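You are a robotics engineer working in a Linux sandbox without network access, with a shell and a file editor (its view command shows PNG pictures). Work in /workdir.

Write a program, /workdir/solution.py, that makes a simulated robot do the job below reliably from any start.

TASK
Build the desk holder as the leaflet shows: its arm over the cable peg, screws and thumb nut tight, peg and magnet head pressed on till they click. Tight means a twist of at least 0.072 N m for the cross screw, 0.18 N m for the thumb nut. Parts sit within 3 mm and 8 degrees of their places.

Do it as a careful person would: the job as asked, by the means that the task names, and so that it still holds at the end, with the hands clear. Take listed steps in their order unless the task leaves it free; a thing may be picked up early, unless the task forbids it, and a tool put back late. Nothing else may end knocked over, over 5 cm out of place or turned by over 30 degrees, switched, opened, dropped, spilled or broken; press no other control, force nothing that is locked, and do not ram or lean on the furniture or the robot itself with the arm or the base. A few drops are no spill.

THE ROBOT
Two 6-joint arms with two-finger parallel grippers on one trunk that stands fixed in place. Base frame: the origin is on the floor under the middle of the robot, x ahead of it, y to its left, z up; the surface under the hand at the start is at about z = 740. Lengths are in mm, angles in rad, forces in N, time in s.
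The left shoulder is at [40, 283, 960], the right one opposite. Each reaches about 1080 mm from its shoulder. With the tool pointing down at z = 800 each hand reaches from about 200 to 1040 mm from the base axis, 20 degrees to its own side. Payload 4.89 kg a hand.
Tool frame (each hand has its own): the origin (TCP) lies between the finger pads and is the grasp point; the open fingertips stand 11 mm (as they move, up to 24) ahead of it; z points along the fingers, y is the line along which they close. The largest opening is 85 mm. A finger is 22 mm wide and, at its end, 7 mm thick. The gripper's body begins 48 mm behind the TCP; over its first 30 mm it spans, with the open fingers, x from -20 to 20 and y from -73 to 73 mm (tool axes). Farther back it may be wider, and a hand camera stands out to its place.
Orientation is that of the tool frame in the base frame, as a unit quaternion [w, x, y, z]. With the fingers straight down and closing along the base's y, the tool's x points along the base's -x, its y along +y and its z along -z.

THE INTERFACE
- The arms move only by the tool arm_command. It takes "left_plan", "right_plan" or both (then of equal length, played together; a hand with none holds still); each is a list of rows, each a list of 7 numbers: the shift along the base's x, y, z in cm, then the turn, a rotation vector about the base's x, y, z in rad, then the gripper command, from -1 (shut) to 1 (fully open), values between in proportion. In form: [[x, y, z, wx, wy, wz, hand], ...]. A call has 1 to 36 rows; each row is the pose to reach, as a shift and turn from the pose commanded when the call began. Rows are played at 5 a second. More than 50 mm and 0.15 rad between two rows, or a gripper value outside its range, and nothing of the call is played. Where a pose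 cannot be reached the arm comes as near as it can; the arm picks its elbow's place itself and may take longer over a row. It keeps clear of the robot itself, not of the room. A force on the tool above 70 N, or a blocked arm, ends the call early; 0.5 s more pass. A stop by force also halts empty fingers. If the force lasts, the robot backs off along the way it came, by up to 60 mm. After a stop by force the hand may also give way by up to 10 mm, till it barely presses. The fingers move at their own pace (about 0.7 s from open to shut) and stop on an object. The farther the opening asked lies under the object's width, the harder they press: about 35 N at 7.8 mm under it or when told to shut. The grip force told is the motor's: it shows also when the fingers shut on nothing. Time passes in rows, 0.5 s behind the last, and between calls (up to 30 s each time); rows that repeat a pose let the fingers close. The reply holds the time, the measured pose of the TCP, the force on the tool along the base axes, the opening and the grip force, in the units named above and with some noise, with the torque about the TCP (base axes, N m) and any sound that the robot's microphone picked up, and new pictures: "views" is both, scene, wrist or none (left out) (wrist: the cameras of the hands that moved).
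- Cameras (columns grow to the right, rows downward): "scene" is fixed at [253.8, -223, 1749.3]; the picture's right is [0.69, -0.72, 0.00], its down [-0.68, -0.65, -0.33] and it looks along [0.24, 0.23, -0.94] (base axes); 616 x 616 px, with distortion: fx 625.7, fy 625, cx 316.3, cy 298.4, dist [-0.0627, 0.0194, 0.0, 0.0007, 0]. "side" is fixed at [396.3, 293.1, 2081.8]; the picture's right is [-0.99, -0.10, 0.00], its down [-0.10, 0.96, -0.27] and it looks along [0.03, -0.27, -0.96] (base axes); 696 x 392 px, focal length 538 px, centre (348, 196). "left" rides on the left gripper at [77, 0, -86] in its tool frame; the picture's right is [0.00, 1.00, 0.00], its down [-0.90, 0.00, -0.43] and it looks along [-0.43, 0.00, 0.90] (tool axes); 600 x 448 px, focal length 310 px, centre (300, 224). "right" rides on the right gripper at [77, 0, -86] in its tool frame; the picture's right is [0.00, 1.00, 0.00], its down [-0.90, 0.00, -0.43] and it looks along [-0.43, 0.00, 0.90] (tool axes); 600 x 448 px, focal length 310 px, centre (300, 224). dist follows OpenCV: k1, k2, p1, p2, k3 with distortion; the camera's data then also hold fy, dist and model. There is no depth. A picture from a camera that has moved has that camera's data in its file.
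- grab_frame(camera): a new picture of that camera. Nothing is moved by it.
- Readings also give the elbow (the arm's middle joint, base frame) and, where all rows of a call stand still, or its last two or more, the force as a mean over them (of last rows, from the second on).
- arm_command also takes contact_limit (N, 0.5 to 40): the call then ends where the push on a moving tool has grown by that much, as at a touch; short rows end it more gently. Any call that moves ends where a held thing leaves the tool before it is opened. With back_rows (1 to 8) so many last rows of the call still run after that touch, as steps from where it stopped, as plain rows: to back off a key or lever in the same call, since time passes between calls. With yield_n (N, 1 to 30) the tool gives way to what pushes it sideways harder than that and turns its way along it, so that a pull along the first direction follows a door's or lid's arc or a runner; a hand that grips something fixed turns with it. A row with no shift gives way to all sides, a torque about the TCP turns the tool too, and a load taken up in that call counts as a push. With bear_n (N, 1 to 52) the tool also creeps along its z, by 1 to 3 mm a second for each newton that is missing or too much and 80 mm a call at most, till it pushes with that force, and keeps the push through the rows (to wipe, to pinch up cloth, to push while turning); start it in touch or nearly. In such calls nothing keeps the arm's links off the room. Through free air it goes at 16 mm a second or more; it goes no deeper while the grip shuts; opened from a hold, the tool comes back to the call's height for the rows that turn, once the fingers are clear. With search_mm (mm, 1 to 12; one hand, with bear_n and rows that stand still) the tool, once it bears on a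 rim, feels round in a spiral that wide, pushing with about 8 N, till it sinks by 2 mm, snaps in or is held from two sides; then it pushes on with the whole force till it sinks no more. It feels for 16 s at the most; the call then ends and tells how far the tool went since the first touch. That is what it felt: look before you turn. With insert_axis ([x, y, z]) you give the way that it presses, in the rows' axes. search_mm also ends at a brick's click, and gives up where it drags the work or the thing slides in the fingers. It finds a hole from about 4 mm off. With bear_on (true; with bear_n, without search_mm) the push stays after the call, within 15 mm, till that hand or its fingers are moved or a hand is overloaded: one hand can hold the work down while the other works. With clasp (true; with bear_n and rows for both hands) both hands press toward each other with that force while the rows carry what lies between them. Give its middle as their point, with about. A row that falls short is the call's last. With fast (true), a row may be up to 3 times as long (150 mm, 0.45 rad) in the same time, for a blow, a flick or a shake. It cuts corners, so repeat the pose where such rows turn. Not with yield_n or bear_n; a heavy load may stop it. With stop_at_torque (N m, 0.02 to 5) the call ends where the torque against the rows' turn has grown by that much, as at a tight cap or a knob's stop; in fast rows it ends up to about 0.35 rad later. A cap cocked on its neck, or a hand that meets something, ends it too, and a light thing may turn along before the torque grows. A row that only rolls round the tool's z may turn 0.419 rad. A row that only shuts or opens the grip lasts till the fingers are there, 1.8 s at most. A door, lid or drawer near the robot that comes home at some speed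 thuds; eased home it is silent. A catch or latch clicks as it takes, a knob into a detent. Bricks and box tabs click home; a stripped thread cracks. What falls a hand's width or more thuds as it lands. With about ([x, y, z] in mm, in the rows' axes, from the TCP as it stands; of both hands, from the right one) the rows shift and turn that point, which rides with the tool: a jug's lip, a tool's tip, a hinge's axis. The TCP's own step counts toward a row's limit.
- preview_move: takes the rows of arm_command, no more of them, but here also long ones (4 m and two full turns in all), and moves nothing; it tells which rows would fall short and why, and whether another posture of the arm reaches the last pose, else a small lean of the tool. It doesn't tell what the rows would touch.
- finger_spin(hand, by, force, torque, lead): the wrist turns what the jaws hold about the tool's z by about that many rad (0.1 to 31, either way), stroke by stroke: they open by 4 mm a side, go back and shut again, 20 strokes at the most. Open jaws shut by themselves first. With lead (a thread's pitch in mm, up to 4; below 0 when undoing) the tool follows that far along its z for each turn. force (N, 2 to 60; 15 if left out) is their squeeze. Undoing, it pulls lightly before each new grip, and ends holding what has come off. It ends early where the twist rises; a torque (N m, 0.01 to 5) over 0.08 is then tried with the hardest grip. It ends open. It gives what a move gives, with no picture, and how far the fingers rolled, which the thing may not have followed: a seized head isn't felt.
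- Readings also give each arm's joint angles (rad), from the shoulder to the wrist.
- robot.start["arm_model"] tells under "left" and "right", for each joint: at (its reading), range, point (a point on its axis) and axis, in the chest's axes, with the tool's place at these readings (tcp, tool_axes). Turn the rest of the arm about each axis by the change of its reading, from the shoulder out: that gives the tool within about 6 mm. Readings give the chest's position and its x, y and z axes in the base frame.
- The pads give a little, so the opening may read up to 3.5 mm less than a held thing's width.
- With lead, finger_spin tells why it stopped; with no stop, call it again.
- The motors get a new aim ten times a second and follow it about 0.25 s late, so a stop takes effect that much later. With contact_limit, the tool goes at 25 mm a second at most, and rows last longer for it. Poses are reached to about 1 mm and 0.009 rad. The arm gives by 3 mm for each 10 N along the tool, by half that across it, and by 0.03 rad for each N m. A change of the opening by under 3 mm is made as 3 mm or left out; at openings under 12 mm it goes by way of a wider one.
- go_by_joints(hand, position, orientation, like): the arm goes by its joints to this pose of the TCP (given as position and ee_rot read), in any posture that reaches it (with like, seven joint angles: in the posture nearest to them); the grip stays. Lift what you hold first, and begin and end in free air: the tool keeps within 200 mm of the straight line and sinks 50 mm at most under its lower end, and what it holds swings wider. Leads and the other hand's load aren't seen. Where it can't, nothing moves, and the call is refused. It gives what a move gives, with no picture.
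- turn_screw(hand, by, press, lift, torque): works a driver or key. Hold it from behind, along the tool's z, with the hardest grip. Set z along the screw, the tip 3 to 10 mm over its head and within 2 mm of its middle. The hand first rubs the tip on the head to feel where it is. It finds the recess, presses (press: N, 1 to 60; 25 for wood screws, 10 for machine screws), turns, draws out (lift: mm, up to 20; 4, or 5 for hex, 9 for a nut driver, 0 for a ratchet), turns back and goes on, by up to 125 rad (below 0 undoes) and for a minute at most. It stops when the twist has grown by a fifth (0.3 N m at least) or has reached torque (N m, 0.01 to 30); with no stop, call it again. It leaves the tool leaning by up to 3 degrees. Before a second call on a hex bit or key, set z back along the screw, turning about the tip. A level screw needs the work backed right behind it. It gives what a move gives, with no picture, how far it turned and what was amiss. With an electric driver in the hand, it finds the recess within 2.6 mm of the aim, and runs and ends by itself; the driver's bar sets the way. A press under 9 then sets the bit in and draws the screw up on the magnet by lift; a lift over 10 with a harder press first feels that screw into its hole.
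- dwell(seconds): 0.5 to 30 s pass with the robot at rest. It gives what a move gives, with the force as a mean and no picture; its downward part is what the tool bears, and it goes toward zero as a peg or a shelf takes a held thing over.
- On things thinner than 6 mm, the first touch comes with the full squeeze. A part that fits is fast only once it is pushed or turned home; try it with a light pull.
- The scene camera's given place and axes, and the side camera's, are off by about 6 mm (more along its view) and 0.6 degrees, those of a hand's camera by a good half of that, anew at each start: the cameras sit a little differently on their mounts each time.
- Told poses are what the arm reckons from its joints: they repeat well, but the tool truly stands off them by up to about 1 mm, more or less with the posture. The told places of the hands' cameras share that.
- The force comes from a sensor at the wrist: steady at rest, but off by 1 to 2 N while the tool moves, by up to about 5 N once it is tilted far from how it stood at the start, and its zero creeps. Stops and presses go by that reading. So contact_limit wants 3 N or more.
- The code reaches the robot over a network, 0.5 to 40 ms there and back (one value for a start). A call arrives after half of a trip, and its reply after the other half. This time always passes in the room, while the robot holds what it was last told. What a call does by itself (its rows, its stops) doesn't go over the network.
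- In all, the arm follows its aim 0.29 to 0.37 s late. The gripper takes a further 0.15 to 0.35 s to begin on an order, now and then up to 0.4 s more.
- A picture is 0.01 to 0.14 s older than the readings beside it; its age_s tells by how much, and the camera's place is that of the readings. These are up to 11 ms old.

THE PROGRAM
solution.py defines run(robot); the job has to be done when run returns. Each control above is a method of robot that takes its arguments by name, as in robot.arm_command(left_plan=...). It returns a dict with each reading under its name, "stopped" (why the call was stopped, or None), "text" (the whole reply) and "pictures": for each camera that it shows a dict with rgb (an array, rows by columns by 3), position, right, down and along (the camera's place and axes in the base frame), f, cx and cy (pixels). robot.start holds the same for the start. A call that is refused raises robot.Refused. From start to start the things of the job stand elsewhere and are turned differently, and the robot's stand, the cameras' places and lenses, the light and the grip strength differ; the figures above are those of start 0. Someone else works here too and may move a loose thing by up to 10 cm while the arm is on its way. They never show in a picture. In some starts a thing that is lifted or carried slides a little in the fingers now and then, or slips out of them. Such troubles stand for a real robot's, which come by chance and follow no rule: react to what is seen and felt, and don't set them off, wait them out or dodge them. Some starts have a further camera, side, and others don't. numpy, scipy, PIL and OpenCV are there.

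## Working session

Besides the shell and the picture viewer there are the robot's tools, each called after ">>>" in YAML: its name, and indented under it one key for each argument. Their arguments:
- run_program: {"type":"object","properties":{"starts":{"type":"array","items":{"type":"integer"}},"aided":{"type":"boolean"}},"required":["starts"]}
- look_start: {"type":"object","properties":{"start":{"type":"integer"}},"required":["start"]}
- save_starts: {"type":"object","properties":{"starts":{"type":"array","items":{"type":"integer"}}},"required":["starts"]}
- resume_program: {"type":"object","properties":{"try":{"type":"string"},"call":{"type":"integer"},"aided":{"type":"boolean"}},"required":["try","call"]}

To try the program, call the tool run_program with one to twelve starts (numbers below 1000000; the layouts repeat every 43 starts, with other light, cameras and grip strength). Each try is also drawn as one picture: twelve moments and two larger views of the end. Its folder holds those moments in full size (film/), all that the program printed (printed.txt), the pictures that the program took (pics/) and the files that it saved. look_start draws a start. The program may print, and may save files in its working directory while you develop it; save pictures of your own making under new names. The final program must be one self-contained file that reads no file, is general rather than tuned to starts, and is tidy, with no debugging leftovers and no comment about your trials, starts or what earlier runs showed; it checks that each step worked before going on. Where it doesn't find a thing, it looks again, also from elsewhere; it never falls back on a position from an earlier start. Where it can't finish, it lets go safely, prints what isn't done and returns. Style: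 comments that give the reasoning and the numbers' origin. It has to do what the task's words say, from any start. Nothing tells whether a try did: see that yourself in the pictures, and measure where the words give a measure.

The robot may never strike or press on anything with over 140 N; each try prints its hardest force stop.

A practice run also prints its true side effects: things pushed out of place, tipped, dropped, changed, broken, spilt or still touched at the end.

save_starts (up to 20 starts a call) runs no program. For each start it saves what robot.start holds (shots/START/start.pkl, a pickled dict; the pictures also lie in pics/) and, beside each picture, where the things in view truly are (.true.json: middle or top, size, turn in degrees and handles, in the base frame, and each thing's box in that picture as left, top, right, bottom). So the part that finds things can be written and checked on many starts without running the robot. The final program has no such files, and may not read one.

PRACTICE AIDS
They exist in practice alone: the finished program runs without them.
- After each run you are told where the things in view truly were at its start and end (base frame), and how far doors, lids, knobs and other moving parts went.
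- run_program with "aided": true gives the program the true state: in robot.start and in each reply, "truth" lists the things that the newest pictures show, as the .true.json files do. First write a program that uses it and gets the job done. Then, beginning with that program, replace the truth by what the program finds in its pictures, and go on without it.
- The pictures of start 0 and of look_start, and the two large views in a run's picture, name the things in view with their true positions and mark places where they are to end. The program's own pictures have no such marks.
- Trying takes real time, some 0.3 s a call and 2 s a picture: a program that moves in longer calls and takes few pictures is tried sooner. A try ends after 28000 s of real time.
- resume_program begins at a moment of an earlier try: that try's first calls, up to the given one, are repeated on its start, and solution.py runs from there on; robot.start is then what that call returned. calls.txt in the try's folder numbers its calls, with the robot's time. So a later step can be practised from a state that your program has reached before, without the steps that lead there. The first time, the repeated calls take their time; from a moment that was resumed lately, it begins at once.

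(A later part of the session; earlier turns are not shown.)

>>> run_program:
  starts: [3,4,7,9,10,16,17,18,21,22,35,36]
  aided: true

```text
start 3: the program ran to its end; ended at 1231 s after 505 calls; force stops 0; side effects: none; picture: runs/020_start3/film.png
truly, at the start (base frame, mm): flanged column middle [409.0, 219.0, 815.0], turned 19.0 degrees; foot cover middle [640.0, 164.0, 759.0], turned 151.0 degrees; holder arm middle [610.0, -160.0, 773.0], turned -90.0 degrees; nylon washer middle [495.0, -160.0, 762.0], turned -90.0 degrees; cross screw middle [515.0, 140.0, 771.0], turned -90.0 degrees; cross screw middle [515.0, 90.0, 771.0], turned -90.0 degrees; thumb nut middle [435.0, 25.0, 759.0], turned 113.0 degrees; magnet head middle [574.0, -333.0, 761.0], turned -146.0 degrees; cable peg middle [624.0, -207.0, 764.0], turned -64.0 degrees; cross screwdriver middle [553.0, 228.0, 854.0], turned 81.0 degrees; green-sealed box middle [648.0, 435.0, 807.0], turned -90.0 degrees; weighted base middle [575.0, -30.0, 758.0], turned -90.0 degrees; red-sealed box middle [706.0, 433.0, 807.0], turned -90.0 degrees; desk holder pallet middle [535.0, -30.0, 781.0], turned -90.0 degrees; blue-sealed box middle [764.0, 435.0, 807.0], turned -90.0 degrees; desk holder leaflet middle [838.0, 21.0, 873.0], turned -89.0 degrees
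truly, at the end (base frame, mm): flanged column middle [600.0, -29.0, 824.0], turned -90.0 degrees; foot cover middle [600.0, -30.0, 768.0], turned 90.0 degrees; holder arm middle [575.0, -29.0, 879.0], turned -91.0 degrees; nylon washer middle [601.0, -29.0, 878.0], turned -91.0 degrees; cross screw middle [600.0, -59.0, 763.0], turned 13.0 degrees; thumb nut middle [600.0, -29.0, 887.0], turned 95.0 degrees; magnet head middle [548.0, -29.0, 892.0], turned -147.0 degrees; cable peg middle [547.0, -30.0, 766.0], turned -63.0 degrees; green-sealed box middle [648.0, 435.0, 807.0], turned -90.0 degrees
truly, parts that move: export carton back bottom flap turns from 90 (shut) to 0 (open) degrees: 0 at the start, 0 to 0 on the way, 0 at the end; export carton right bottom flap turns from 90 (shut) to 0 (open) degrees: -0 at the start, -0 to -0 on the way, -0 at the end
The desk holder is built.

start 4: the program ran to its end; ended at 1303 s after 505 calls; force stops 0; side effects: none; picture: runs/020_start4/film.png
truly, at the start (base frame, mm): flanged column middle [668.0, 64.0, 815.0], turned 93.0 degrees; foot cover middle [377.0, -78.0, 759.0], turned -76.0 degrees; holder arm middle [610.0, -160.0, 773.0], turned -90.0 degrees; nylon washer middle [495.0, -160.0, 762.0], turned -90.0 degrees; cross screw middle [515.0, 140.0, 771.0], turned -90.0 degrees; cross screw middle [515.0, 90.0, 771.0], turned -90.0 degrees; thumb nut middle [380.0, 25.0, 759.0], turned 64.0 degrees; magnet head middle [467.0, -330.0, 761.0], turned 12.0 degrees; cable peg middle [631.0, -279.0, 764.0], turned -133.0 degrees; cross screwdriver middle [553.0, 228.0, 854.0], turned 81.0 degrees; green-sealed box middle [648.0, 435.0, 807.0], turned -90.0 degrees; red-sealed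 box middle [706.0, 433.0, 807.0], turned -90.0 degrees; blue-sealed box middle [764.0, 435.0, 807.0], turned -90.0 degrees; orange-sealed box middle [822.0, 433.0, 807.0], turned -90.0 degrees; weighted base middle [575.0, -30.0, 758.0], turned -90.0 degrees; ribbed foam stand middle [735.0, 435.0, 757.0], turned -90.0 degrees
truly, at the end (base frame, mm): flanged column middle [600.0, -30.0, 824.0], turned 91.0 degrees; foot cover middle [600.0, -30.0, 768.0], turned -90.0 degrees; holder arm middle [575.0, -30.0, 879.0], turned -90.0 degrees; nylon washer middle [600.0, -30.0, 878.0], turned -91.0 degrees; cross screw middle [600.0, -59.0, 763.0], turned 16.0 degrees; cross screw middle [600.0, -1.0, 763.0], turned 136.0 degrees; thumb nut middle [600.0, -30.0, 887.0], turned 48.0 degrees; magnet head middle [548.0, -30.0, 892.0], turned 14.0 degrees; cable peg middle [547.0, -30.0, 766.0], turned -133.0 degrees; export carton back bottom flap middle [646.0, 685.0, 751.0], turned to 0.0 degrees (shut 90.0, open 0.0); green-sealed box middle [648.0, 435.0, 807.0], turned -90.0 degrees; export carton right bottom flap middle [650.0, 655.0, 744.0], turned to -0.0 degrees (shut 90.0, open 0.0)
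truly, parts that move: export carton back bottom flap turns from 90 (shut) to 0 (open) degrees: 0 at the start, 0 to 0 on the way, 0 at the end; export carton right bottom flap turns from 90 (shut) to 0 (open) degrees: -0 at the start, -0 to -0 on the way, -0 at the end
The desk holder is built.

start 7: the program ran to its end; ended at 1270 s after 507 calls; force stops 0; side effects: none; picture: runs/020_start7/film.png
truly, at the start (base frame, mm): flanged column middle [744.0, -202.0, 815.0], turned 81.0 degrees; foot cover middle [458.0, -202.0, 759.0], turned -166.0 degrees; holder arm middle [660.0, -160.0, 773.0], turned -90.0 degrees; nylon washer middle [545.0, -160.0, 762.0], turned -90.0 degrees; cross screw middle [565.0, 140.0, 771.0], turned -90.0 degrees; cross screw middle [565.0, 90.0, 771.0], turned -90.0 degrees; thumb nut middle [446.0, -74.0, 759.0], turned -177.0 degrees; magnet head middle [631.0, -350.0, 756.0], turned -110.0 degrees; cable peg middle [508.0, -325.0, 764.0], turned -75.0 degrees; cross screwdriver middle [603.0, 229.0, 854.0], turned 81.0 degrees; weighted base middle [625.0, -30.0, 758.0], turned -90.0 degrees; desk holder pallet middle [585.0, -30.0, 781.0], turned -90.0 degrees; desk holder leaflet middle [908.0, 46.0, 873.0], turned -85.0 degrees; green-sealed box middle [698.0, 435.0, 807.0], turned -90.0 degrees; red-sealed box middle [756.0, 433.0, 807.0], turned -90.0 degrees; blue-sealed box middle [814.0, 435.0, 807.0], turned -90.0 degrees
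truly, at the end (base frame, mm): flanged column middle [650.0, -30.0, 824.0], turned 90.0 degrees; foot cover middle [650.0, -30.0, 768.0], turned -90.0 degrees; holder arm middle [625.0, -30.0, 879.0], turned -91.0 degrees; nylon washer middle [650.0, -31.0, 878.0], turned -91.0 degrees; thumb nut middle [650.0, -30.0, 887.0], turned 172.0 degrees; magnet head middle [598.0, -29.0, 892.0], turned -103.0 degrees; cable peg middle [597.0, -30.0, 766.0], turned -75.0 degrees; export carton back bottom flap middle [696.0, 685.0, 751.0], turned to 0.0 degrees (shut 90.0, open 0.0); green-sealed box middle [698.0, 435.0, 807.0], turned -90.0 degrees
truly, parts that move: export carton back bottom flap turns from 90 (shut) to 0 (open) degrees: 0 at the start, 0 to 0 on the way, 0 at the end
The desk holder is built.

start 9: the program ran to its end; ended at 1432 s after 785 calls; force stops 0; side effects: none; picture: runs/020_start9/film.png
truly, at the start (base frame, mm): flanged column middle [539.0, 219.0, 815.0], turned -106.0 degrees; foot cover middle [286.0, 209.0, 759.0], turned 69.0 degrees; holder arm middle [460.0, -110.0, 773.0], turned -90.0 degrees; nylon washer middle [345.0, -110.0, 762.0], turned -90.0 degrees; cross screw middle [365.0, 190.0, 771.0], turned -90.0 degrees; cross screw middle [365.0, 140.0, 771.0], turned -90.0 degrees; thumb nut middle [329.0, -41.0, 759.0], turned -62.0 degrees; magnet head middle [281.0, -266.0, 761.0], turned -57.0 degrees; cable peg middle [588.0, -6.0, 752.0], turned -142.0 degrees; blue-sealed box middle [614.0, 485.0, 807.0], turned -90.0 degrees; red-sealed box middle [556.0, 483.0, 807.0], turned -90.0 degrees; cross screwdriver middle [403.0, 278.0, 854.0], turned 81.0 degrees; desk holder leaflet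 middle [698.0, -57.0, 873.0], turned -94.0 degrees; orange-sealed box middle [672.0, 483.0, 807.0], turned -90.0 degrees; green-sealed box middle [498.0, 485.0, 807.0], turned -90.0 degrees; ribbed foam stand middle [585.0, 485.0, 757.0], turned -90.0 degrees
truly, at the end (base frame, mm): flanged column middle [450.0, 20.0, 824.0], turned -90.0 degrees; foot cover middle [449.0, 20.0, 768.0], turned 90.0 degrees; holder arm middle [424.0, 20.0, 879.0], turned -91.0 degrees; nylon washer middle [450.0, 20.0, 878.0], turned -93.0 degrees; thumb nut middle [450.0, 20.0, 887.0], turned -118.0 degrees; magnet head middle [398.0, 20.0, 892.0], turned 19.0 degrees; cable peg middle [397.0, 20.0, 766.0], turned -132.0 degrees; green-sealed box middle [498.0, 485.0, 807.0], turned -90.0 degrees; red-sealed box middle [556.0, 483.0, 807.0], turned -90.0 degrees; export carton back bottom flap middle [496.0, 735.0, 751.0], turned to 0.0 degrees (shut 90.0, open 0.0); blue-sealed box middle [614.0, 485.0, 807.0], turned -90.0 degrees; orange-sealed box middle [672.0, 483.0, 807.0], turned -90.0 degrees; ribbed foam stand middle [585.0, 485.0, 757.0], turned -90.0 degrees; cross screwdriver middle [406.0, 280.0, 854.0], turned 121.0 degrees
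truly, parts that move: export carton back bottom flap turns from 90 (shut) to 0 (open) degrees: 0 at the start, 0 to 0 on the way, 0 at the end; export carton right bottom flap turns from 90 (shut) to 0 (open) degrees: -0 at the start, -0 to -0 on the way, -0 at the end; export carton right wall turns from 90 (shut) to 0 (open) degrees: 2 at the start, 2 to 2 on the way, 2 at the end; export carton back wall turns from 90 (shut) to 0 (open) degrees: 178 at the start, 178 to 178 on the way, 178 at the end
Starting over with tightening the screws: the screwdriver has swivelled in the fingers
The desk holder is built.

start 10: the program ran to its end; ended at 1256 s after 527 calls; force stops 0; side effects: none; picture: runs/020_start10/film.png
truly, at the start (base frame, mm): flanged column middle [588.0, 226.0, 815.0], turned 82.0 degrees; foot cover middle [286.0, 190.0, 759.0], turned 124.0 degrees; holder arm middle [510.0, -60.0, 773.0], turned -90.0 degrees; nylon washer middle [395.0, -60.0, 762.0], turned -90.0 degrees; thumb nut middle [460.0, -248.0, 753.0], turned 54.0 degrees; magnet head middle [365.0, -6.0, 761.0], turned 1.0 degrees; cable peg middle [287.0, -70.0, 764.0], turned -130.0 degrees; blue-sealed box middle [664.0, 535.0, 807.0], turned -90.0 degrees; red-sealed box middle [606.0, 533.0, 807.0], turned -90.0 degrees; cross screwdriver middle [453.0, 328.0, 854.0], turned 81.0 degrees; orange-sealed box middle [722.0, 533.0, 807.0], turned -90.0 degrees; desk holder leaflet middle [740.0, 208.0, 873.0], turned -91.0 degrees; green-sealed box middle [548.0, 535.0, 807.0], turned -90.0 degrees; ribbed foam stand middle [635.0, 535.0, 757.0], turned -90.0 degrees; weighted base middle [475.0, 70.0, 758.0], turned -90.0 degrees; desk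 holder pallet middle [435.0, 70.0, 781.0], turned -90.0 degrees
truly, at the end (base frame, mm): flanged column middle [500.0, 70.0, 824.0], turned 90.0 degrees; foot cover middle [500.0, 70.0, 768.0], turned 90.0 degrees; holder arm middle [475.0, 70.0, 879.0], turned -90.0 degrees; nylon washer middle [500.0, 70.0, 878.0], turned -85.0 degrees; thumb nut middle [500.0, 70.0, 887.0], turned 107.0 degrees; magnet head middle [448.0, 70.0, 892.0], turned 1.0 degrees; cable peg middle [447.0, 70.0, 767.0], turned -129.0 degrees; green-sealed box middle [548.0, 535.0, 807.0], turned -90.0 degrees; red-sealed box middle [606.0, 533.0, 807.0], turned -90.0 degrees; blue-sealed box middle [664.0, 535.0, 807.0], turned -90.0 degrees; export carton right bottom flap middle [550.0, 755.0, 744.0], turned to -0.0 degrees (shut 90.0, open 0.0); cross screwdriver middle [457.0, 327.0, 854.0], turned 114.0 degrees; export carton back bottom flap middle [546.0, 785.0, 751.0], turned to 0.0 degrees (shut 90.0, open 0.0); ribbed foam stand middle [635.0, 535.0, 757.0], turned -90.0 degrees; orange-sealed box middle [722.0, 533.0, 807.0], turned -90.0 degrees; export carton right wall middle [660.0, 755.0, 744.0], turned to 2.0 degrees (shut 90.0, open 0.0)
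truly, parts that move: export carton right bottom flap turns from 90 (shut) to 0 (open) degrees: -0 at the start, -0 to -0 on the way, -0 at the end; export carton back bottom flap turns from 90 (shut) to 0 (open) degrees: 0 at the start, 0 to 0 on the way, 0 at the end; export carton right wall turns from 90 (shut) to 0 (open) degrees: 2 at the start, 2 to 2 on the way, 2 at the end
The desk holder is built.

start 16: the program ran to its end; ended at 1227 s after 518 calls; force stops 0; side effects: none; picture: runs/020_start16/film.png
truly, at the start (base frame, mm): flanged column middle [474.0, 117.0, 815.0], turned -64.0 degrees; foot cover middle [568.0, 165.0, 759.0], turned 88.0 degrees; holder arm middle [510.0, -160.0, 773.0], turned -90.0 degrees; nylon washer middle [395.0, -160.0, 762.0], turned -90.0 degrees; cross screw middle [415.0, 140.0, 771.0], turned -90.0 degrees; cross screw middle [415.0, 90.0, 771.0], turned -90.0 degrees; thumb nut middle [325.0, 43.0, 759.0], turned 47.0 degrees; magnet head middle [344.0, -336.0, 761.0], turned 147.0 degrees; cable peg middle [433.0, -239.0, 764.0], turned 125.0 degrees; orange-sealed box middle [722.0, 433.0, 807.0], turned -90.0 degrees; blue-sealed box middle [664.0, 435.0, 807.0], turned -90.0 degrees; red-sealed box middle [606.0, 433.0, 807.0], turned -90.0 degrees; cross screwdriver middle [453.0, 228.0, 854.0], turned 81.0 degrees; green-sealed box middle [548.0, 435.0, 807.0], turned -90.0 degrees; ribbed foam stand middle [635.0, 435.0, 757.0], turned -90.0 degrees; weighted base middle [475.0, -30.0, 758.0], turned -90.0 degrees
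truly, at the end (base frame, mm): flanged column middle [500.0, -30.0, 824.0], turned -90.0 degrees; foot cover middle [500.0, -30.0, 768.0], turned 90.0 degrees; holder arm middle [474.0, -30.0, 879.0], turned -90.0 degrees; nylon washer middle [500.0, -30.0, 878.0], turned -75.0 degrees; thumb nut middle [500.0, -30.0, 887.0], turned 1.0 degrees; magnet head middle [448.0, -30.0, 892.0], turned 148.0 degrees; cable peg middle [447.0, -30.0, 767.0], turned 156.0 degrees; export carton back bottom flap middle [546.0, 685.0, 751.0], turned to 0.0 degrees (shut 90.0, open 0.0); green-sealed box middle [548.0, 435.0, 807.0], turned -90.0 degrees; export carton right bottom flap middle [550.0, 655.0, 744.0], turned to -0.0 degrees (shut 90.0, open 0.0); red-sealed box middle [606.0, 433.0, 807.0], turned -90.0 degrees; export carton back wall middle [660.0, 685.0, 751.0], turned to 178.0 degrees (shut 90.0, open 0.0); blue-sealed box middle [664.0, 435.0, 807.0], turned -90.0 degrees; export carton front bottom flap middle [546.0, 835.0, 742.0], turned to 0.0 degrees (shut 90.0, open 0.0); export carton left bottom flap middle [550.0, 865.0, 748.0], turned to 0.0 degrees (shut 90.0, open 0.0)
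truly, parts that move: export carton back bottom flap turns from 90 (shut) to 0 (open) degrees: 0 at the start, 0 to 0 on the way, 0 at the end; export carton right bottom flap turns from 90 (shut) to 0 (open) degrees: -0 at the start, -0 to -0 on the way, -0 at the end; export carton back wall turns from 90 (shut) to 0 (open) degrees: 178 at the start, 178 to 178 on the way, 178 at the end; export carton right wall turns from 90 (shut) to 0 (open) degrees: 2 at the start, 2 to 2 on the way, 2 at the end; export carton left bottom flap turns from 90 (shut) to 0 (open) degrees: 0 at the start, 0 to 0 on the way, 0 at the end; export carton front bottom flap turns from 90 (shut) to 0 (open) degrees: 0 at the start, 0 to 0 on the way, 0 at the end
The desk holder is built.

start 17: the program ran to its end; ended at 436 s after 3739 calls; force stops 0; side effects: none; picture: runs/020_start17/film.png
truly, at the start (base frame, mm): flanged column middle [616.0, 139.0, 815.0], turned -88.0 degrees; foot cover middle [379.0, 122.0, 759.0], turned -21.0 degrees; holder arm middle [560.0, -110.0, 773.0], turned -90.0 degrees; nylon washer middle [445.0, -110.0, 762.0], turned -90.0 degrees; cross screw middle [465.0, 190.0, 771.0], turned -90.0 degrees; cross screw middle [465.0, 140.0, 771.0], turned -90.0 degrees; thumb nut middle [379.0, 25.0, 759.0], turned -61.0 degrees; magnet head middle [460.0, -276.0, 761.0], turned 128.0 degrees; cable peg middle [396.0, 198.0, 764.0], turned 54.0 degrees; cross screwdriver middle [503.0, 278.0, 854.0], turned 81.0 degrees; green-sealed box middle [598.0, 485.0, 807.0], turned -90.0 degrees; red-sealed box middle [656.0, 483.0, 807.0], turned -90.0 degrees; blue-sealed box middle [714.0, 485.0, 807.0], turned -90.0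 degrees; desk holder leaflet middle [779.0, -61.0, 873.0], turned -95.0 degrees; weighted base middle [525.0, 20.0, 758.0], turned -90.0 degrees; orange-sealed box middle [772.0, 483.0, 807.0], turned -90.0 degrees
truly, at the end (base frame, mm): flanged column middle [616.0, 139.0, 815.0], turned -88.0 degrees; foot cover middle [379.0, 122.0, 759.0], turned -21.0 degrees; holder arm middle [560.0, -110.0, 773.0], turned -90.0 degrees; nylon washer middle [445.0, -110.0, 762.0], turned -90.0 degrees; cross screw middle [465.0, 190.0, 771.0], turned -90.0 degrees; cross screw middle [465.0, 140.0, 771.0], turned -90.0 degrees; thumb nut middle [379.0, 25.0, 759.0], turned -61.0 degrees; magnet head middle [460.0, -276.0, 761.0], turned 128.0 degrees; cable peg middle [365.0, 250.0, 762.0], turned 60.0 degrees; green-sealed box middle [598.0, 485.0, 807.0], turned -90.0 degrees; red-sealed box middle [656.0, 483.0, 807.0], turned -90.0 degrees; export carton back bottom flap middle [596.0, 735.0, 751.0], turned to 0.0 degrees (shut 90.0, open 0.0); export carton right bottom flap middle [600.0, 705.0, 744.0], turned to -0.0 degrees (shut 90.0, open 0.0); blue-sealed box middle [714.0, 485.0, 807.0], turned -90.0 degrees; cross screwdriver middle [503.0, 278.0, 854.0], turned 81.0 degrees
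truly, parts that move: export carton back bottom flap turns from 90 (shut) to 0 (open) degrees: 0 at the start, 0 to 0 on the way, 0 at the end; export carton right bottom flap turns from 90 (shut) to 0 (open) degrees: -0 at the start, -0 to -0 on the way, -0 at the end
Starting over with pressing in the cable peg: the cable peg is no longer where it was
Starting over with pressing in the cable peg: there is no room to grip the cable peg
Starting over with pressing in the cable peg: there is no room to grip the cable peg
Starting over with pressing in the cable peg: there is no room to grip the cable peg
Starting over with pressing in the cable peg: there is no room to grip the cable peg
Starting over with pressing in the cable peg: there is no room to grip the cable peg
Starting over with pressing in the cable peg: there is no room to grip the cable peg
Starting over with pressing in the cable peg: there is no room to grip the cable peg
Starting over with pressing in the cable peg: there is no room to grip the cable peg
Starting over with pressing in the cable peg: there is no room to grip the cable peg
Stopped at pressing in the cable peg: it failed each time.  Not done: pressing in the cable peg, setting the c

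start 18: the program ran to its end; ended at 1327 s after 508 calls; force stops 0; side effects: none; picture: runs/020_start18/film.png
truly, at the start (base frame, mm): flanged column middle [403.0, 68.0, 815.0], turned 92.0 degrees; foot cover middle [431.0, 213.0, 759.0], turned -105.0 degrees; holder arm middle [610.0, -110.0, 773.0], turned -90.0 degrees; nylon washer middle [495.0, -110.0, 762.0], turned -90.0 degrees; cross screw middle [515.0, 190.0, 771.0], turned -90.0 degrees; cross screw middle [515.0, 140.0, 771.0], turned -90.0 degrees; thumb nut middle [687.0, -85.0, 759.0], turned 134.0 degrees; magnet head middle [542.0, -296.0, 759.0], turned 47.0 degrees; cable peg middle [384.0, -136.0, 764.0], turned 39.0 degrees; cross screwdriver middle [553.0, 278.0, 854.0], turned 81.0 degrees; green-sealed box middle [648.0, 485.0, 807.0], turned -90.0 degrees; weighted base middle [575.0, 20.0, 758.0], turned -90.0 degrees; red-sealed box middle [706.0, 483.0, 807.0], turned -90.0 degrees; desk holder pallet middle [535.0, 20.0, 781.0], turned -90.0 degrees; blue-sealed box middle [764.0, 485.0, 807.0], turned -90.0 degrees; desk holder leaflet middle [865.0, 11.0, 873.0], turned -95.0 degrees
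truly, at the end (base frame, mm): flanged column middle [600.0, 20.0, 824.0], turned 90.0 degrees; foot cover middle [600.0, 21.0, 768.0], turned -90.0 degrees; holder arm middle [575.0, 20.0, 879.0], turned -91.0 degrees; nylon washer middle [600.0, 20.0, 878.0], turned -87.0 degrees; cross screw middle [600.0, -9.0, 763.0], turned 45.0 degrees; thumb nut middle [600.0, 20.0, 887.0], turned 102.0 degrees; magnet head middle [548.0, 21.0, 892.0], turned 107.0 degrees; cable peg middle [547.0, 20.0, 766.0], turned 39.0 degrees; red-sealed box middle [706.0, 483.0, 807.0], turned -90.0 degrees
truly, parts that move: export carton back bottom flap turns from 90 (shut) to 0 (open) degrees: 0 at the start, 0 to 0 on the way, 0 at the end
The desk holder is built.

start 21: the program ran to its end; ended at 1359 s after 633 calls; force stops 0; side effects: none; picture: runs/020_start21/film.png
truly, at the start (base frame, mm): flanged column middle [633.0, -70.0, 815.0], turned 95.0 degrees; foot cover middle [358.0, 89.0, 759.0], turned -4.0 degrees; holder arm middle [560.0, -160.0, 773.0], turned -90.0 degrees; nylon washer middle [445.0, -160.0, 762.0], turned -90.0 degrees; cross screw middle [465.0, 140.0, 771.0], turned -90.0 degrees; cross screw middle [465.0, 90.0, 771.0], turned -90.0 degrees; thumb nut middle [475.0, -350.0, 750.0], turned 161.0 degrees; magnet head middle [341.0, -239.0, 761.0], turned 65.0 degrees; cable peg middle [411.0, -12.0, 764.0], turned -3.0 degrees; cross screwdriver middle [503.0, 229.0, 854.0], turned 81.0 degrees; weighted base middle [525.0, -30.0, 758.0], turned -90.0 degrees; desk holder pallet middle [485.0, -30.0, 781.0], turned -90.0 degrees; desk holder leaflet middle [795.0, -92.0, 873.0], turned -90.0 degrees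; green-sealed box middle [598.0, 435.0, 807.0], turned -90.0 degrees; red-sealed box middle [656.0, 433.0, 807.0], turned -90.0 degrees; blue-sealed box middle [714.0, 435.0, 807.0], turned -90.0 degrees
truly, at the end (base frame, mm): flanged column middle [550.0, -30.0, 824.0], turned 90.0 degrees; foot cover middle [550.0, -31.0, 768.0], turned 90.0 degrees; holder arm middle [524.0, -30.0, 879.0], turned -91.0 degrees; nylon washer middle [550.0, -31.0, 878.0], turned -95.0 degrees; thumb nut middle [550.0, -30.0, 887.0], turned 179.0 degrees; magnet head middle [498.0, -30.0, 892.0], turned 65.0 degrees; cable peg middle [497.0, -30.0, 766.0], turned 70.0 degrees; green-sealed box middle [598.0, 435.0, 807.0], turned -90.0 degrees; red-sealed box middle [656.0, 433.0, 807.0], turned -90.0 degrees
truly, parts that move: export carton back bottom flap turns from 90 (shut) to 0 (open) degrees: 0 at the start, 0 to 0 on the way, 0 at the end; export carton right bottom flap turns from 90 (shut) to 0 (open) degrees: -0 at the start, -0 to -0 on the way, -0 at the end
Starting over with pressing in the cable peg: the cable peg is no longer where it was
Starting over with pressing in the cable peg: stopped in row 3 (right hand): the force on the tool changed by 
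The desk holder is built.

start 22: the program ran to its end; ended at 1310 s after 596 calls; force stops 0; side effects: none; picture: runs/020_start22/film.png
truly, at the start (base frame, mm): flanged column middle [414.0, 334.0, 815.0], turned 83.0 degrees; foot cover middle [337.0, 328.0, 759.0], turned -131.0 degrees; holder arm middle [560.0, -10.0, 773.0], turned -90.0 degrees; nylon washer middle [445.0, -10.0, 762.0], turned -90.0 degrees; cross screw middle [465.0, 290.0, 771.0], turned -90.0 degrees; cross screw middle [465.0, 240.0, 771.0], turned -90.0 degrees; thumb nut middle [430.0, 107.0, 759.0], turned -12.0 degrees; magnet head middle [610.0, -128.0, 761.0], turned 132.0 degrees; cable peg middle [691.0, -56.0, 752.0], turned -40.0 degrees; cross screwdriver middle [503.0, 379.0, 854.0], turned 81.0 degrees; green-sealed box middle [598.0, 585.0, 807.0], turned -90.0 degrees; red-sealed box middle [656.0, 583.0, 807.0], turned -90.0 degrees; blue-sealed box middle [714.0, 585.0, 807.0], turned -90.0 degrees; ribbed foam stand middle [685.0, 585.0, 757.0], turned -90.0 degrees; orange-sealed box middle [772.0, 583.0, 807.0], turned -90.0 degrees; weighted base middle [525.0, 120.0, 758.0], turned -90.0 degrees
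truly, at the end (base frame, mm): flanged column middle [550.0, 120.0, 824.0], turned 90.0 degrees; foot cover middle [550.0, 121.0, 768.0], turned 90.0 degrees; holder arm middle [524.0, 121.0, 879.0], turned -91.0 degrees; nylon washer middle [550.0, 120.0, 878.0], turned -90.0 degrees; thumb nut middle [550.0, 120.0, 887.0], turned -28.0 degrees; magnet head middle [498.0, 121.0, 892.0], turned 131.0 degrees; cable peg middle [497.0, 121.0, 766.0], turned -34.0 degrees; green-sealed box middle [598.0, 585.0, 807.0], turned -90.0 degrees; cross screwdriver middle [506.0, 380.0, 854.0], turned 114.0 degrees; red-sealed box middle [656.0, 583.0, 807.0], turned -90.0 degrees; blue-sealed box middle [714.0, 585.0, 807.0], turned -90.0 degrees; ribbed foam stand middle [685.0, 585.0, 757.0], turned -90.0 degrees; export carton back bottom flap middle [596.0, 835.0, 751.0], turned to 0.0 degrees (shut 90.0, open 0.0)
truly, parts that move: export carton right bottom flap turns from 90 (shut) to 0 (open) degrees: -0 at the start, -0 to -0 on the way, -0 at the end; export carton back bottom flap turns from 90 (shut) to 0 (open) degrees: 0 at the start, 0 to 0 on the way, 0 at the end
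The desk holder is built.

start 35: the program ran to its end; ended at 1319 s after 911 calls; force stops 0; side effects: none; picture: runs/020_start35/film.png
truly, at the start (base frame, mm): flanged column middle [546.0, 254.0, 815.0], turned 95.0 degrees; foot cover middle [303.0, 195.0, 759.0], turned -118.0 degrees; holder arm middle [510.0, -60.0, 773.0], turned -90.0 degrees; nylon washer middle [395.0, -60.0, 762.0], turned -90.0 degrees; cross screw middle [415.0, 240.0, 771.0], turned -90.0 degrees; cross screw middle [415.0, 190.0, 771.0], turned -90.0 degrees; thumb nut middle [362.0, 94.0, 759.0], turned -9.0 degrees; magnet head middle [460.0, -140.0, 761.0], turned 103.0 degrees; cable peg middle [253.0, 99.0, 750.0], turned 90.0 degrees; cross screwdriver middle [453.0, 329.0, 854.0], turned 81.0 degrees; green-sealed box middle [548.0, 535.0, 807.0], turned -90.0 degrees; red-sealed box middle [606.0, 533.0, 807.0], turned -90.0 degrees; blue-sealed box middle [664.0, 535.0, 807.0], turned -90.0 degrees; orange-sealed box middle [722.0, 533.0, 807.0], turned -90.0 degrees; ribbed foam stand middle [635.0, 535.0, 757.0], turned -90.0 degrees; desk holder leaflet middle [726.0, 128.0, 873.0], turned -91.0 degrees
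truly, at the end (base frame, mm): flanged column middle [500.0, 70.0, 824.0], turned 90.0 degrees; foot cover middle [500.0, 70.0, 768.0], turned -90.0 degrees; holder arm middle [475.0, 70.0, 879.0], turned -90.0 degrees; nylon washer middle [500.0, 70.0, 878.0], turned -90.0 degrees; thumb nut middle [500.0, 70.0, 887.0], turned -40.0 degrees; magnet head middle [448.0, 70.0, 892.0], turned 104.0 degrees; cable peg middle [447.0, 70.0, 766.0], turned -90.0 degrees; green-sealed box middle [548.0, 535.0, 807.0], turned -90.0 degrees; red-sealed box middle [606.0, 533.0, 807.0], turned -90.0 degrees; blue-sealed box middle [664.0, 535.0, 807.0], turned -90.0 degrees; cross screwdriver middle [456.0, 330.0, 854.0], turned 116.0 degrees; export carton right bottom flap middle [550.0, 755.0, 744.0], turned to -0.0 degrees (shut 90.0, open 0.0); export carton back bottom flap middle [546.0, 785.0, 751.0], turned to 0.0 degrees (shut 90.0, open 0.0); ribbed foam stand middle [635.0, 535.0, 757.0], turned -90.0 degrees; orange-sealed box middle [722.0, 533.0, 807.0], turned -90.0 degrees; export carton back wall middle [660.0, 785.0, 751.0], turned to 178.0 degrees (shut 90.0, open 0.0)
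truly, parts that move: export carton right bottom flap turns from 90 (shut) to 0 (open) degrees: -0 at the start, -0 to -0 on the way, -0 at the end; export carton back bottom flap turns from 90 (shut) to 0 (open) degrees: 0 at the start, 0 to 0 on the way, 0 at the end; export carton back wall turns from 90 (shut) to 0 (open) degrees: 178 at the start, 178 to 178 on the way, 178 at the end
Starting over with pressing in the cable peg: the hand fell short of its aim
The desk holder is built.

start 36: the program ran to its end; ended at 425 s after 1184 calls; force stops 0; side effects: none; picture: runs/020_start36/film.png
truly, at the start (base frame, mm): flanged column middle [325.0, 229.0, 815.0], turned -84.0 degrees; foot cover middle [247.0, 350.0, 759.0], turned 12.0 degrees; holder arm middle [460.0, -10.0, 773.0], turned -90.0 degrees; nylon washer middle [345.0, -10.0, 762.0], turned -90.0 degrees; cross screw middle [365.0, 290.0, 771.0], turned -90.0 degrees; cross screw middle [365.0, 240.0, 771.0], turned -90.0 degrees; thumb nut middle [552.0, 120.0, 753.0], turned -96.0 degrees; magnet head middle [541.0, -149.0, 761.0], turned 18.0 degrees; cable peg middle [302.0, -82.0, 764.0], turned -169.0 degrees; cross screwdriver middle [403.0, 378.0, 854.0], turned 81.0 degrees; desk holder leaflet middle [708.0, 95.0, 873.0], turned -86.0 degrees; green-sealed box middle [498.0, 585.0, 807.0], turned -90.0 degrees; red-sealed box middle [556.0, 583.0, 807.0], turned -90.0 degrees; weighted base middle [425.0, 120.0, 758.0], turned -90.0 degrees; blue-sealed box middle [614.0, 585.0, 807.0], turned -90.0 degrees; desk holder pallet middle [385.0, 120.0, 781.0], turned -90.0 degrees
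truly, at the end (base frame, mm): flanged column middle [426.0, 123.0, 826.0], turned -123.0 degrees; foot cover middle [247.0, 350.0, 759.0], turned 12.0 degrees; holder arm middle [460.0, -10.0, 773.0], turned -90.0 degrees; nylon washer middle [345.0, -10.0, 762.0], turned -90.0 degrees; cross screw middle [365.0, 290.0, 771.0], turned -90.0 degrees; thumb nut middle [553.0, 120.0, 753.0], turned -97.0 degrees; magnet head middle [541.0, -149.0, 761.0], turned 18.0 degrees; cable peg middle [397.0, 120.0, 766.0], turned -169.0 degrees; cross screwdriver middle [403.0, 378.0, 854.0], turned 81.0 degrees; green-sealed box middle [498.0, 585.0, 807.0], turned -90.0 degrees; desk holder pallet middle [385.0, 120.0, 781.0], turned -90.0 degrees; red-sealed box middle [556.0, 583.0, 807.0], turned -90.0 degrees; weighted base middle [425.0, 120.0, 758.0], turned -90.0 degrees; blue-sealed box middle [614.0, 585.0, 807.0], turned -90.0 degrees; orange-sealed box middle [672.0, 583.0, 807.0], turned -90.0 degrees; ribbed foam stand middle [585.0, 585.0, 757.0], turned -90.0 degrees
truly, parts that move: export carton back bottom flap turns from 90 (shut) to 0 (open) degrees: 0 at the start, 0 to 0 on the way, 0 at the end; export carton right bottom flap turns from 90 (shut) to 0 (open) degrees: -0 at the start, -0 to -0 on the way, -0 at the end
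Starting over with setting the first screw in: the screw is not on its seat
Starting over with setting the first screw in: the fingers missed the screw
Starting over with setting the first screw in: the hand fell short of its aim
Starting over with setting the first screw in: the hand fell short of its aim
Starting over with setting the first screw in: the hand fell short of its aim
Starting over with setting the first screw in: the hand fell short of its aim
Starting over with setting the first screw in: the hand fell short of its aim
Starting over with setting the first screw in: the hand fell short of its aim
Starting over with setting the first screw in: the hand fell short of its aim
Starting over with setting the first screw in: the hand fell short of its aim
Stopped at setting the first screw in: it failed each time.  Not done: setting the first screw in, setting the
Starting over with taking the hand away: the hand fell short of its aim
Starting over with taking the hand away: the hand fell short of its aim
Starting over with taking the hand away: the hand fell short of its aim
Starting over with taking the hand away: the hand fell short of its aim
Starting over with taking the hand away: the hand fell short of its aim
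Starting over with taking the hand away: the hand fell short of its aim
Starting over with taking the hand away: the hand fell short of its aim
Starting over with taking the hand away: the hand fell short of its aim
Starting over with taking the hand away: the hand fell short of its aim
Starting over with taking the hand away: the hand fell short of its aim
The hand could not be taken away.
```

```bash
cd /workdir && ./lg 020 36 "first screw" 70 200; echo; ./lg 020 17 "pressing in" 24 200
```

```text
  210 ===== setting the first screw in #134 cpu 21
  210    preview right: row 1 (row 1: the arm would meet the other arm; short by 8.0 mm and 0.0 rad; no clear posture reaches
  216 inspect [screw] -> mid(-19.9 120.1 19.0 t0.0 y-0.0) s0.70 v28 true(-19 170 19 t0)(-19 120 19 t0)
  216 plan [screw] right pick[-24 128 44 lean -22 -12 spin 120] put[63 38 42 lean -24 -6 spin 105] open23 grip(0, 0, 12)/3 final=1 v28
  232 pick [screw] v29 (-19.9 120.0 12.0 t0.0 y120.0) w8.8
  235 check_hold v30 d [0.01 0.02 0.01] [-0. -0. -0.] fit(65.5 28.9 28.2 t0.1 y105.0) s0.46 m33
  238 track [column [v30]] [fit(40.0 0.2 0.0 t0.0 y0.3) s0.90 m468 fit(65.4 0.5 9.0 t0.0 y-0.4) s0.29 m43]
  244 lower [] -> 5.79 
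  260    #162 {'bear_n': 9, 'search_mm': 4, ax} p [443.3, 165.1, 794.8] F [0.1, -1.7, 7.9] T 0.06 w 8.8 ['went: [-4.9, 6.0, -4.7]']
  262 lower [] -> 0.94 
  277 track [column [v31 v32]] [fit(40.3 -0.5 0.0 t0.0 y0.4) s0.71 m565 fit(65.6 -0.1 9.0 t0.0 y-0.2) s0.19 m-148]
  277 measure [screw] -> inf [fit(66.0 28.7 4.2 t0.0 y-0.2) s0.14 m-30 fit(65.5 29.0 9.0 t0.0 y-0.2) s0.18 m-19] v32 true(-19 170 19 t0)(61 34 16 t0)
  285 track [column [v33 v34]] [fit(39.9 -0.4 0.0 t0.0 y0.2) s0.81 m865 fit(64.9 0.1 9.0 t0.0 y-0.3) s0.28 m64]
  285 measure [screw] -> inf [fit(65.6 28.8 3.1 t0.0 y-0.4) s0.23 m0 fit(65.7 29.3 3.1 t0.1 y-0.4) s0.24 m1] v34 true(-19 170 19 t0)(61 34 16 t0)
  291 inspect [screw] -> mid(61.4 35.4 15.9 t13.1 y-0.6) s0.58 v36 true(-19 170 19 t0)(61 34 16 t0)
  291 plan [screw] right pick[56 40 41 lean -14 -14 spin -77] put[61 37 42 lean -22 -12 spin -60] open23 grip(0, 0, 12)/3 final=1 v36
  310 !! pick Retry the fingers missed the screw v37 
  317 track [column [v38 v39]] [fit(40.2 -0.4 0.0 t0.0 y0.3) s0.76 m649 fit(65.4 -0.1 9.0 t0.0 y-0.1) s0.21 m-95]
  317 measure [screw] -> inf [fit(65.9 28.8 4.2 t0.0 y-0.3) s0.22 m-5 fit(65.6 29.2 4.9 t0.4 y-0.3) s0.25 m1] v39 true(-19 170 19 t0)(63 28 16 t15)
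  323 inspect [screw] v41 true(-19 170 19 t0)(63 28 16 t15)
  337 candidates [screw] -> [fit(-212.4 274.4 -6.0 t101.5 y-179.5) s0.24 m1 fit(-194.7 -25.5 -6.6 t94.9 y-51.3) s0.23 m0 fit(-185.3 209.7 -9.1 t80.4 y-160.0) s0.19 m-1 fit(-193.3 -41.8 1.9 t176.6 y-18
  341    preview right: row 2 (row 2: the arm would meet the other arm; short by 217.0 mm and 0.14 rad; no clear posture reac
  341    preview right: row 3 (row 3: the arm would meet the other arm; short by 141.0 mm and 0.419 rad; no clear posture rea
  341    preview right: row 2 (row 2: the arm would meet the other arm; short by 220.0 mm and 0.105 rad; no clear posture rea
  341    preview right: row 3 (row 3: the arm would meet the other arm; short by 205.0 mm and 0.681 rad; no clear posture rea
  341    preview right: row 2 (row 2: the arm would meet the other arm; short by 192.0 mm and 0.279 rad; no clear posture rea
  341    preview right: row 3 (row 3: the arm would meet the other arm; short by 182.0 mm and 0.541 rad; no clear posture rea
  341    preview right: row 2 (row 2: the arm would meet the other arm; short by 244.0 mm and 0.07 rad; no clear posture reac
  341    preview right: row 3 (row 3: the arm would meet the other arm; short by 46.0 mm and 0.14 rad; no clear posture reach
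  341    preview right: row 2 (row 2: the arm would meet the other arm; short by 211.0 mm and 0.087 rad; no clear posture rea
  341    preview right: row 3 (row 3: the arm would meet the other arm; short by 198.0 mm and 0.663 rad; no clear posture rea
  341    preview right: row 2 (row 2: the arm would meet the other arm; short by 155.0 mm and 0.297 rad; no clear posture rea
  352    preview right: row 3 (row 3: the arm would meet the other arm; short by 207.0 mm and 0.681 rad; no clear posture rea
  352    preview right: row 2 (row 2: the arm would meet the other arm; short by 221.0 mm and 0.105 rad; no clear posture rea
  352    preview right: row 3 (row 3: the arm would meet the other arm; short by 188.0 mm and 0.541 rad; no clear posture rea
  352    preview right: row 2 (row 2: the arm would meet the other arm; short by 244.0 mm and 0.14 rad; no clear posture reac
  352    preview right: row 3 (row 3: the arm would meet the other arm; short by 220.0 mm and 0.611 rad; no clear posture rea
  352    preview right: row 2 (row 2: the arm would meet the other arm; short by 119.0 mm and 0.175 rad; no clear posture rea
  352    preview right: row 3 (row 3: the arm would meet the other arm; short by 195.0 mm and 0.663 rad; no clear posture rea
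  352    preview right: row 2 (row 2: the arm would meet the other arm; short by 223.0 mm and 0.209 rad; no clear posture rea
  352    preview right: row 3 (row 3: the arm would meet the other arm; short by 207.0 mm and 0.698 rad; no clear posture rea
  352    preview right: row 2 (row 2: the arm would meet the other arm; short by 223.0 mm and 0.0 rad; no clear posture reach
  352    preview right: row 3 (row 3: the arm would meet the other arm; short by 165.0 mm and 0.489 rad; no clear posture rea
  352    preview right: row 2 (row 2: the arm would meet the other arm; short by 200.0 mm and 0.279 rad; no clear posture rea
  352    preview right: row 3 (row 3: the arm would meet the other arm; short by 214.0 mm and 0.611 rad; no clear posture rea
  352    preview right: row 2 (row 2: the arm would meet the other arm; short by 239.0 mm and 0.227 rad; no clear posture rea
  352    preview right: row 3 (row 3: the arm would meet the other arm; short by 200.0 mm and 0.681 rad; no clear posture rea
  352    preview right: row 2 (row 2: the arm would meet the other arm; short by 218.0 mm and 0.122 rad; no clear posture rea
  352    preview right: row 3 (row 3: the arm would meet the other arm; short by 195.0 mm and 0.559 rad; no clear posture rea
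  352    preview right: row 2 (row 2: the arm would meet the other arm; short by 172.0 mm and 0.262 rad; no clear posture rea
  360 inspect [screw] v47 true(-19 170 19 t0)(63 28 16 t16)
  366 inspect [screw] v49 true(-19 170 19 t0)(63 28 16 t16)
  366    preview right: row 1 (row 1: the arm would meet the other arm; short by 108.0 mm and 0.0 rad; no clear posture reach
  366    preview right: row 2 (row 2: the arm would meet the other arm; short by 77.0 mm and 0.593 rad; no clear posture reac
  366    preview right: row 1 (row 1: the arm would meet the other arm; short by 170.0 mm and 0.681 rad; no clear posture rea
  366    preview right: row 2 (row 2: the arm would meet the other arm; short by 96.0 mm and 0.942 rad; no clear posture reac
  366    preview right: row 2, 3 (row 2: the arm would meet the other arm; short by 48.0 mm and 0.541 rad; no clear posture r
  366    preview right: row 1 (row 1: the arm would meet the other arm; short by 145.0 mm and 0.192 rad; no clear posture rea
  366    preview right: row 1, 2 (row 1: the arm would meet the other arm; short by 20.0 mm and 0.14 rad; no clear posture re
  366    preview right: row 2 (row 2: the arm would meet the other arm; short by 54.0 mm and 0.436 rad; no clear posture reac
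  366    preview right: row 1 (row 1: the arm would meet the other arm; short by 148.0 mm and 0.681 rad; no clear posture rea
  366    preview right: row 1, 2 (row 1: the arm would meet the other arm; short by 20.0 mm and 0.175 rad; no clear posture r
  366    preview right: row 2 (row 2: the arm would meet the other arm; short by 75.0 mm and 0.698 rad; no clear posture reac
  366    preview right: row 1, 2 (row 1: the arm would meet the other arm; short by 29.0 mm and 0.209 rad; no clear posture r
  366    preview right: row 2, 3 (row 2: the arm would meet the other arm; short by 57.0 mm and 0.646 rad; no clear posture r
  366    preview right: row 1, 2 (row 1: the arm would meet the other arm; short by 28.0 mm and 0.262 rad; no clear posture r
  366    preview right: row 2, 3 (row 2: the arm would meet the other arm; short by 58.0 mm and 0.785 rad; no clear posture r
  366    preview right: row 1 (row 1: the arm would meet the other arm; short by 153.0 mm and 0.192 rad; no clear posture rea
  366    preview right: row 1, 2 (row 1: the arm would meet the other arm; short by 18.0 mm and 0.122 rad; no clear posture r
  366    preview right: row 1 (row 1: the arm would meet the other arm; short by 197.0 mm and 0.716 rad; no clear posture rea

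   29 ===== pressing in the cable peg #28 cpu 7
   41 inspect [cable peg] -> mid(-88.8 178.6 12.0 t0.0 y0.0) s0.73 v11 true(-89 178 12 t0)
   41 plan [cable peg] right pick[-89 179 33 lean 0 0 spin 90] put[12 -0 35 lean 0 0 spin 90] open34 grip(0, 0, 15)/7 final=1 v11
   46 !! pick Retry the cable peg is no longer where it was v12 
   52 inspect [cable peg] v14 true(-13 210 12 t180)
   65 candidates [cable peg] -> [fit(-13.0 208.9 24.9 t171.8 y179.8) s0.82 m254] v18
   72 inspect [cable peg] -> mid(-12.4 210.4 12.8 t178.6 y-180.0) s0.71 v20 true(-13 210 12 t180)
   72 plan [cable peg] right pick[-29 210 28 lean 1 -46 spin -0] put[-107 222 26 lean 23 39 spin -30] open34 grip(0, 0, 13.5)/1.2 final=0 v20
   91 pick [cable peg] v21 (-13.1 210.3 24.8 t178.6 y-180.0) w19.5
   97 check_hold v22 d [0.43 0.08 0.27] [-0.    0.09 -0.  ] fit(-110.8 224.0 28.3 t90.0 y-50.5) s0.63 m154
  107 lower [] -> 0.59 
  110 set_down [] 
  110    preview right: row 2 (row 2: the arm would meet the other arm; short by 23.0 mm and 0.244 rad; no clear posture reac
  118 inspect [cable peg] -> mid(-120.5 230.2 9.9 t88.7 y146.7) s0.68 v24 true(-120 230 10 t90)
  118    preview right: row 2, 3, 4, 5 (row 2: the arm would meet the other arm; short by 16.0 mm and 0.297 rad; another post
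  118    preview right: row 2, 3, 4, 5, 6 (row 2: the arm would meet the other arm; short by 16.0 mm and 0.297 rad; another p
  118    preview right: row 2, 3, 4, 5 (row 2: the arm would meet the other arm; short by 16.0 mm and 0.297 rad; another post
  118    preview right: row 3, 4, 5, 6 (row 3: the arm would meet the other arm; short by 18.0 mm and 0.785 rad; another post
  118    preview right: row 2, 3, 4, 5 (row 2: the arm would meet the other arm; short by 16.0 mm and 0.297 rad; another post
  118    preview right: row 2, 3, 4, 5, 6, 7, 8, 9 (row 2: the arm would meet the other arm; short by 16.0 mm and 0.297 rad; 
  118    preview right: row 3, 4, 5, 6 (row 3: the arm would meet the other arm; short by 18.0 mm and 0.785 rad; another post
  118    preview right: row 2, 3, 4, 5 (row 2: the arm would meet the other arm; short by 16.0 mm and 0.297 rad; another post
  118    preview right: row 3, 4, 5, 6 (row 3: the arm would meet the other arm; short by 15.0 mm and 0.646 rad; another post
  118    preview right: row 2, 3, 4, 5, 6, 7, 8, 9, 10 (row 2: the arm would meet the other arm; short by 16.0 mm and 0.297 r
```

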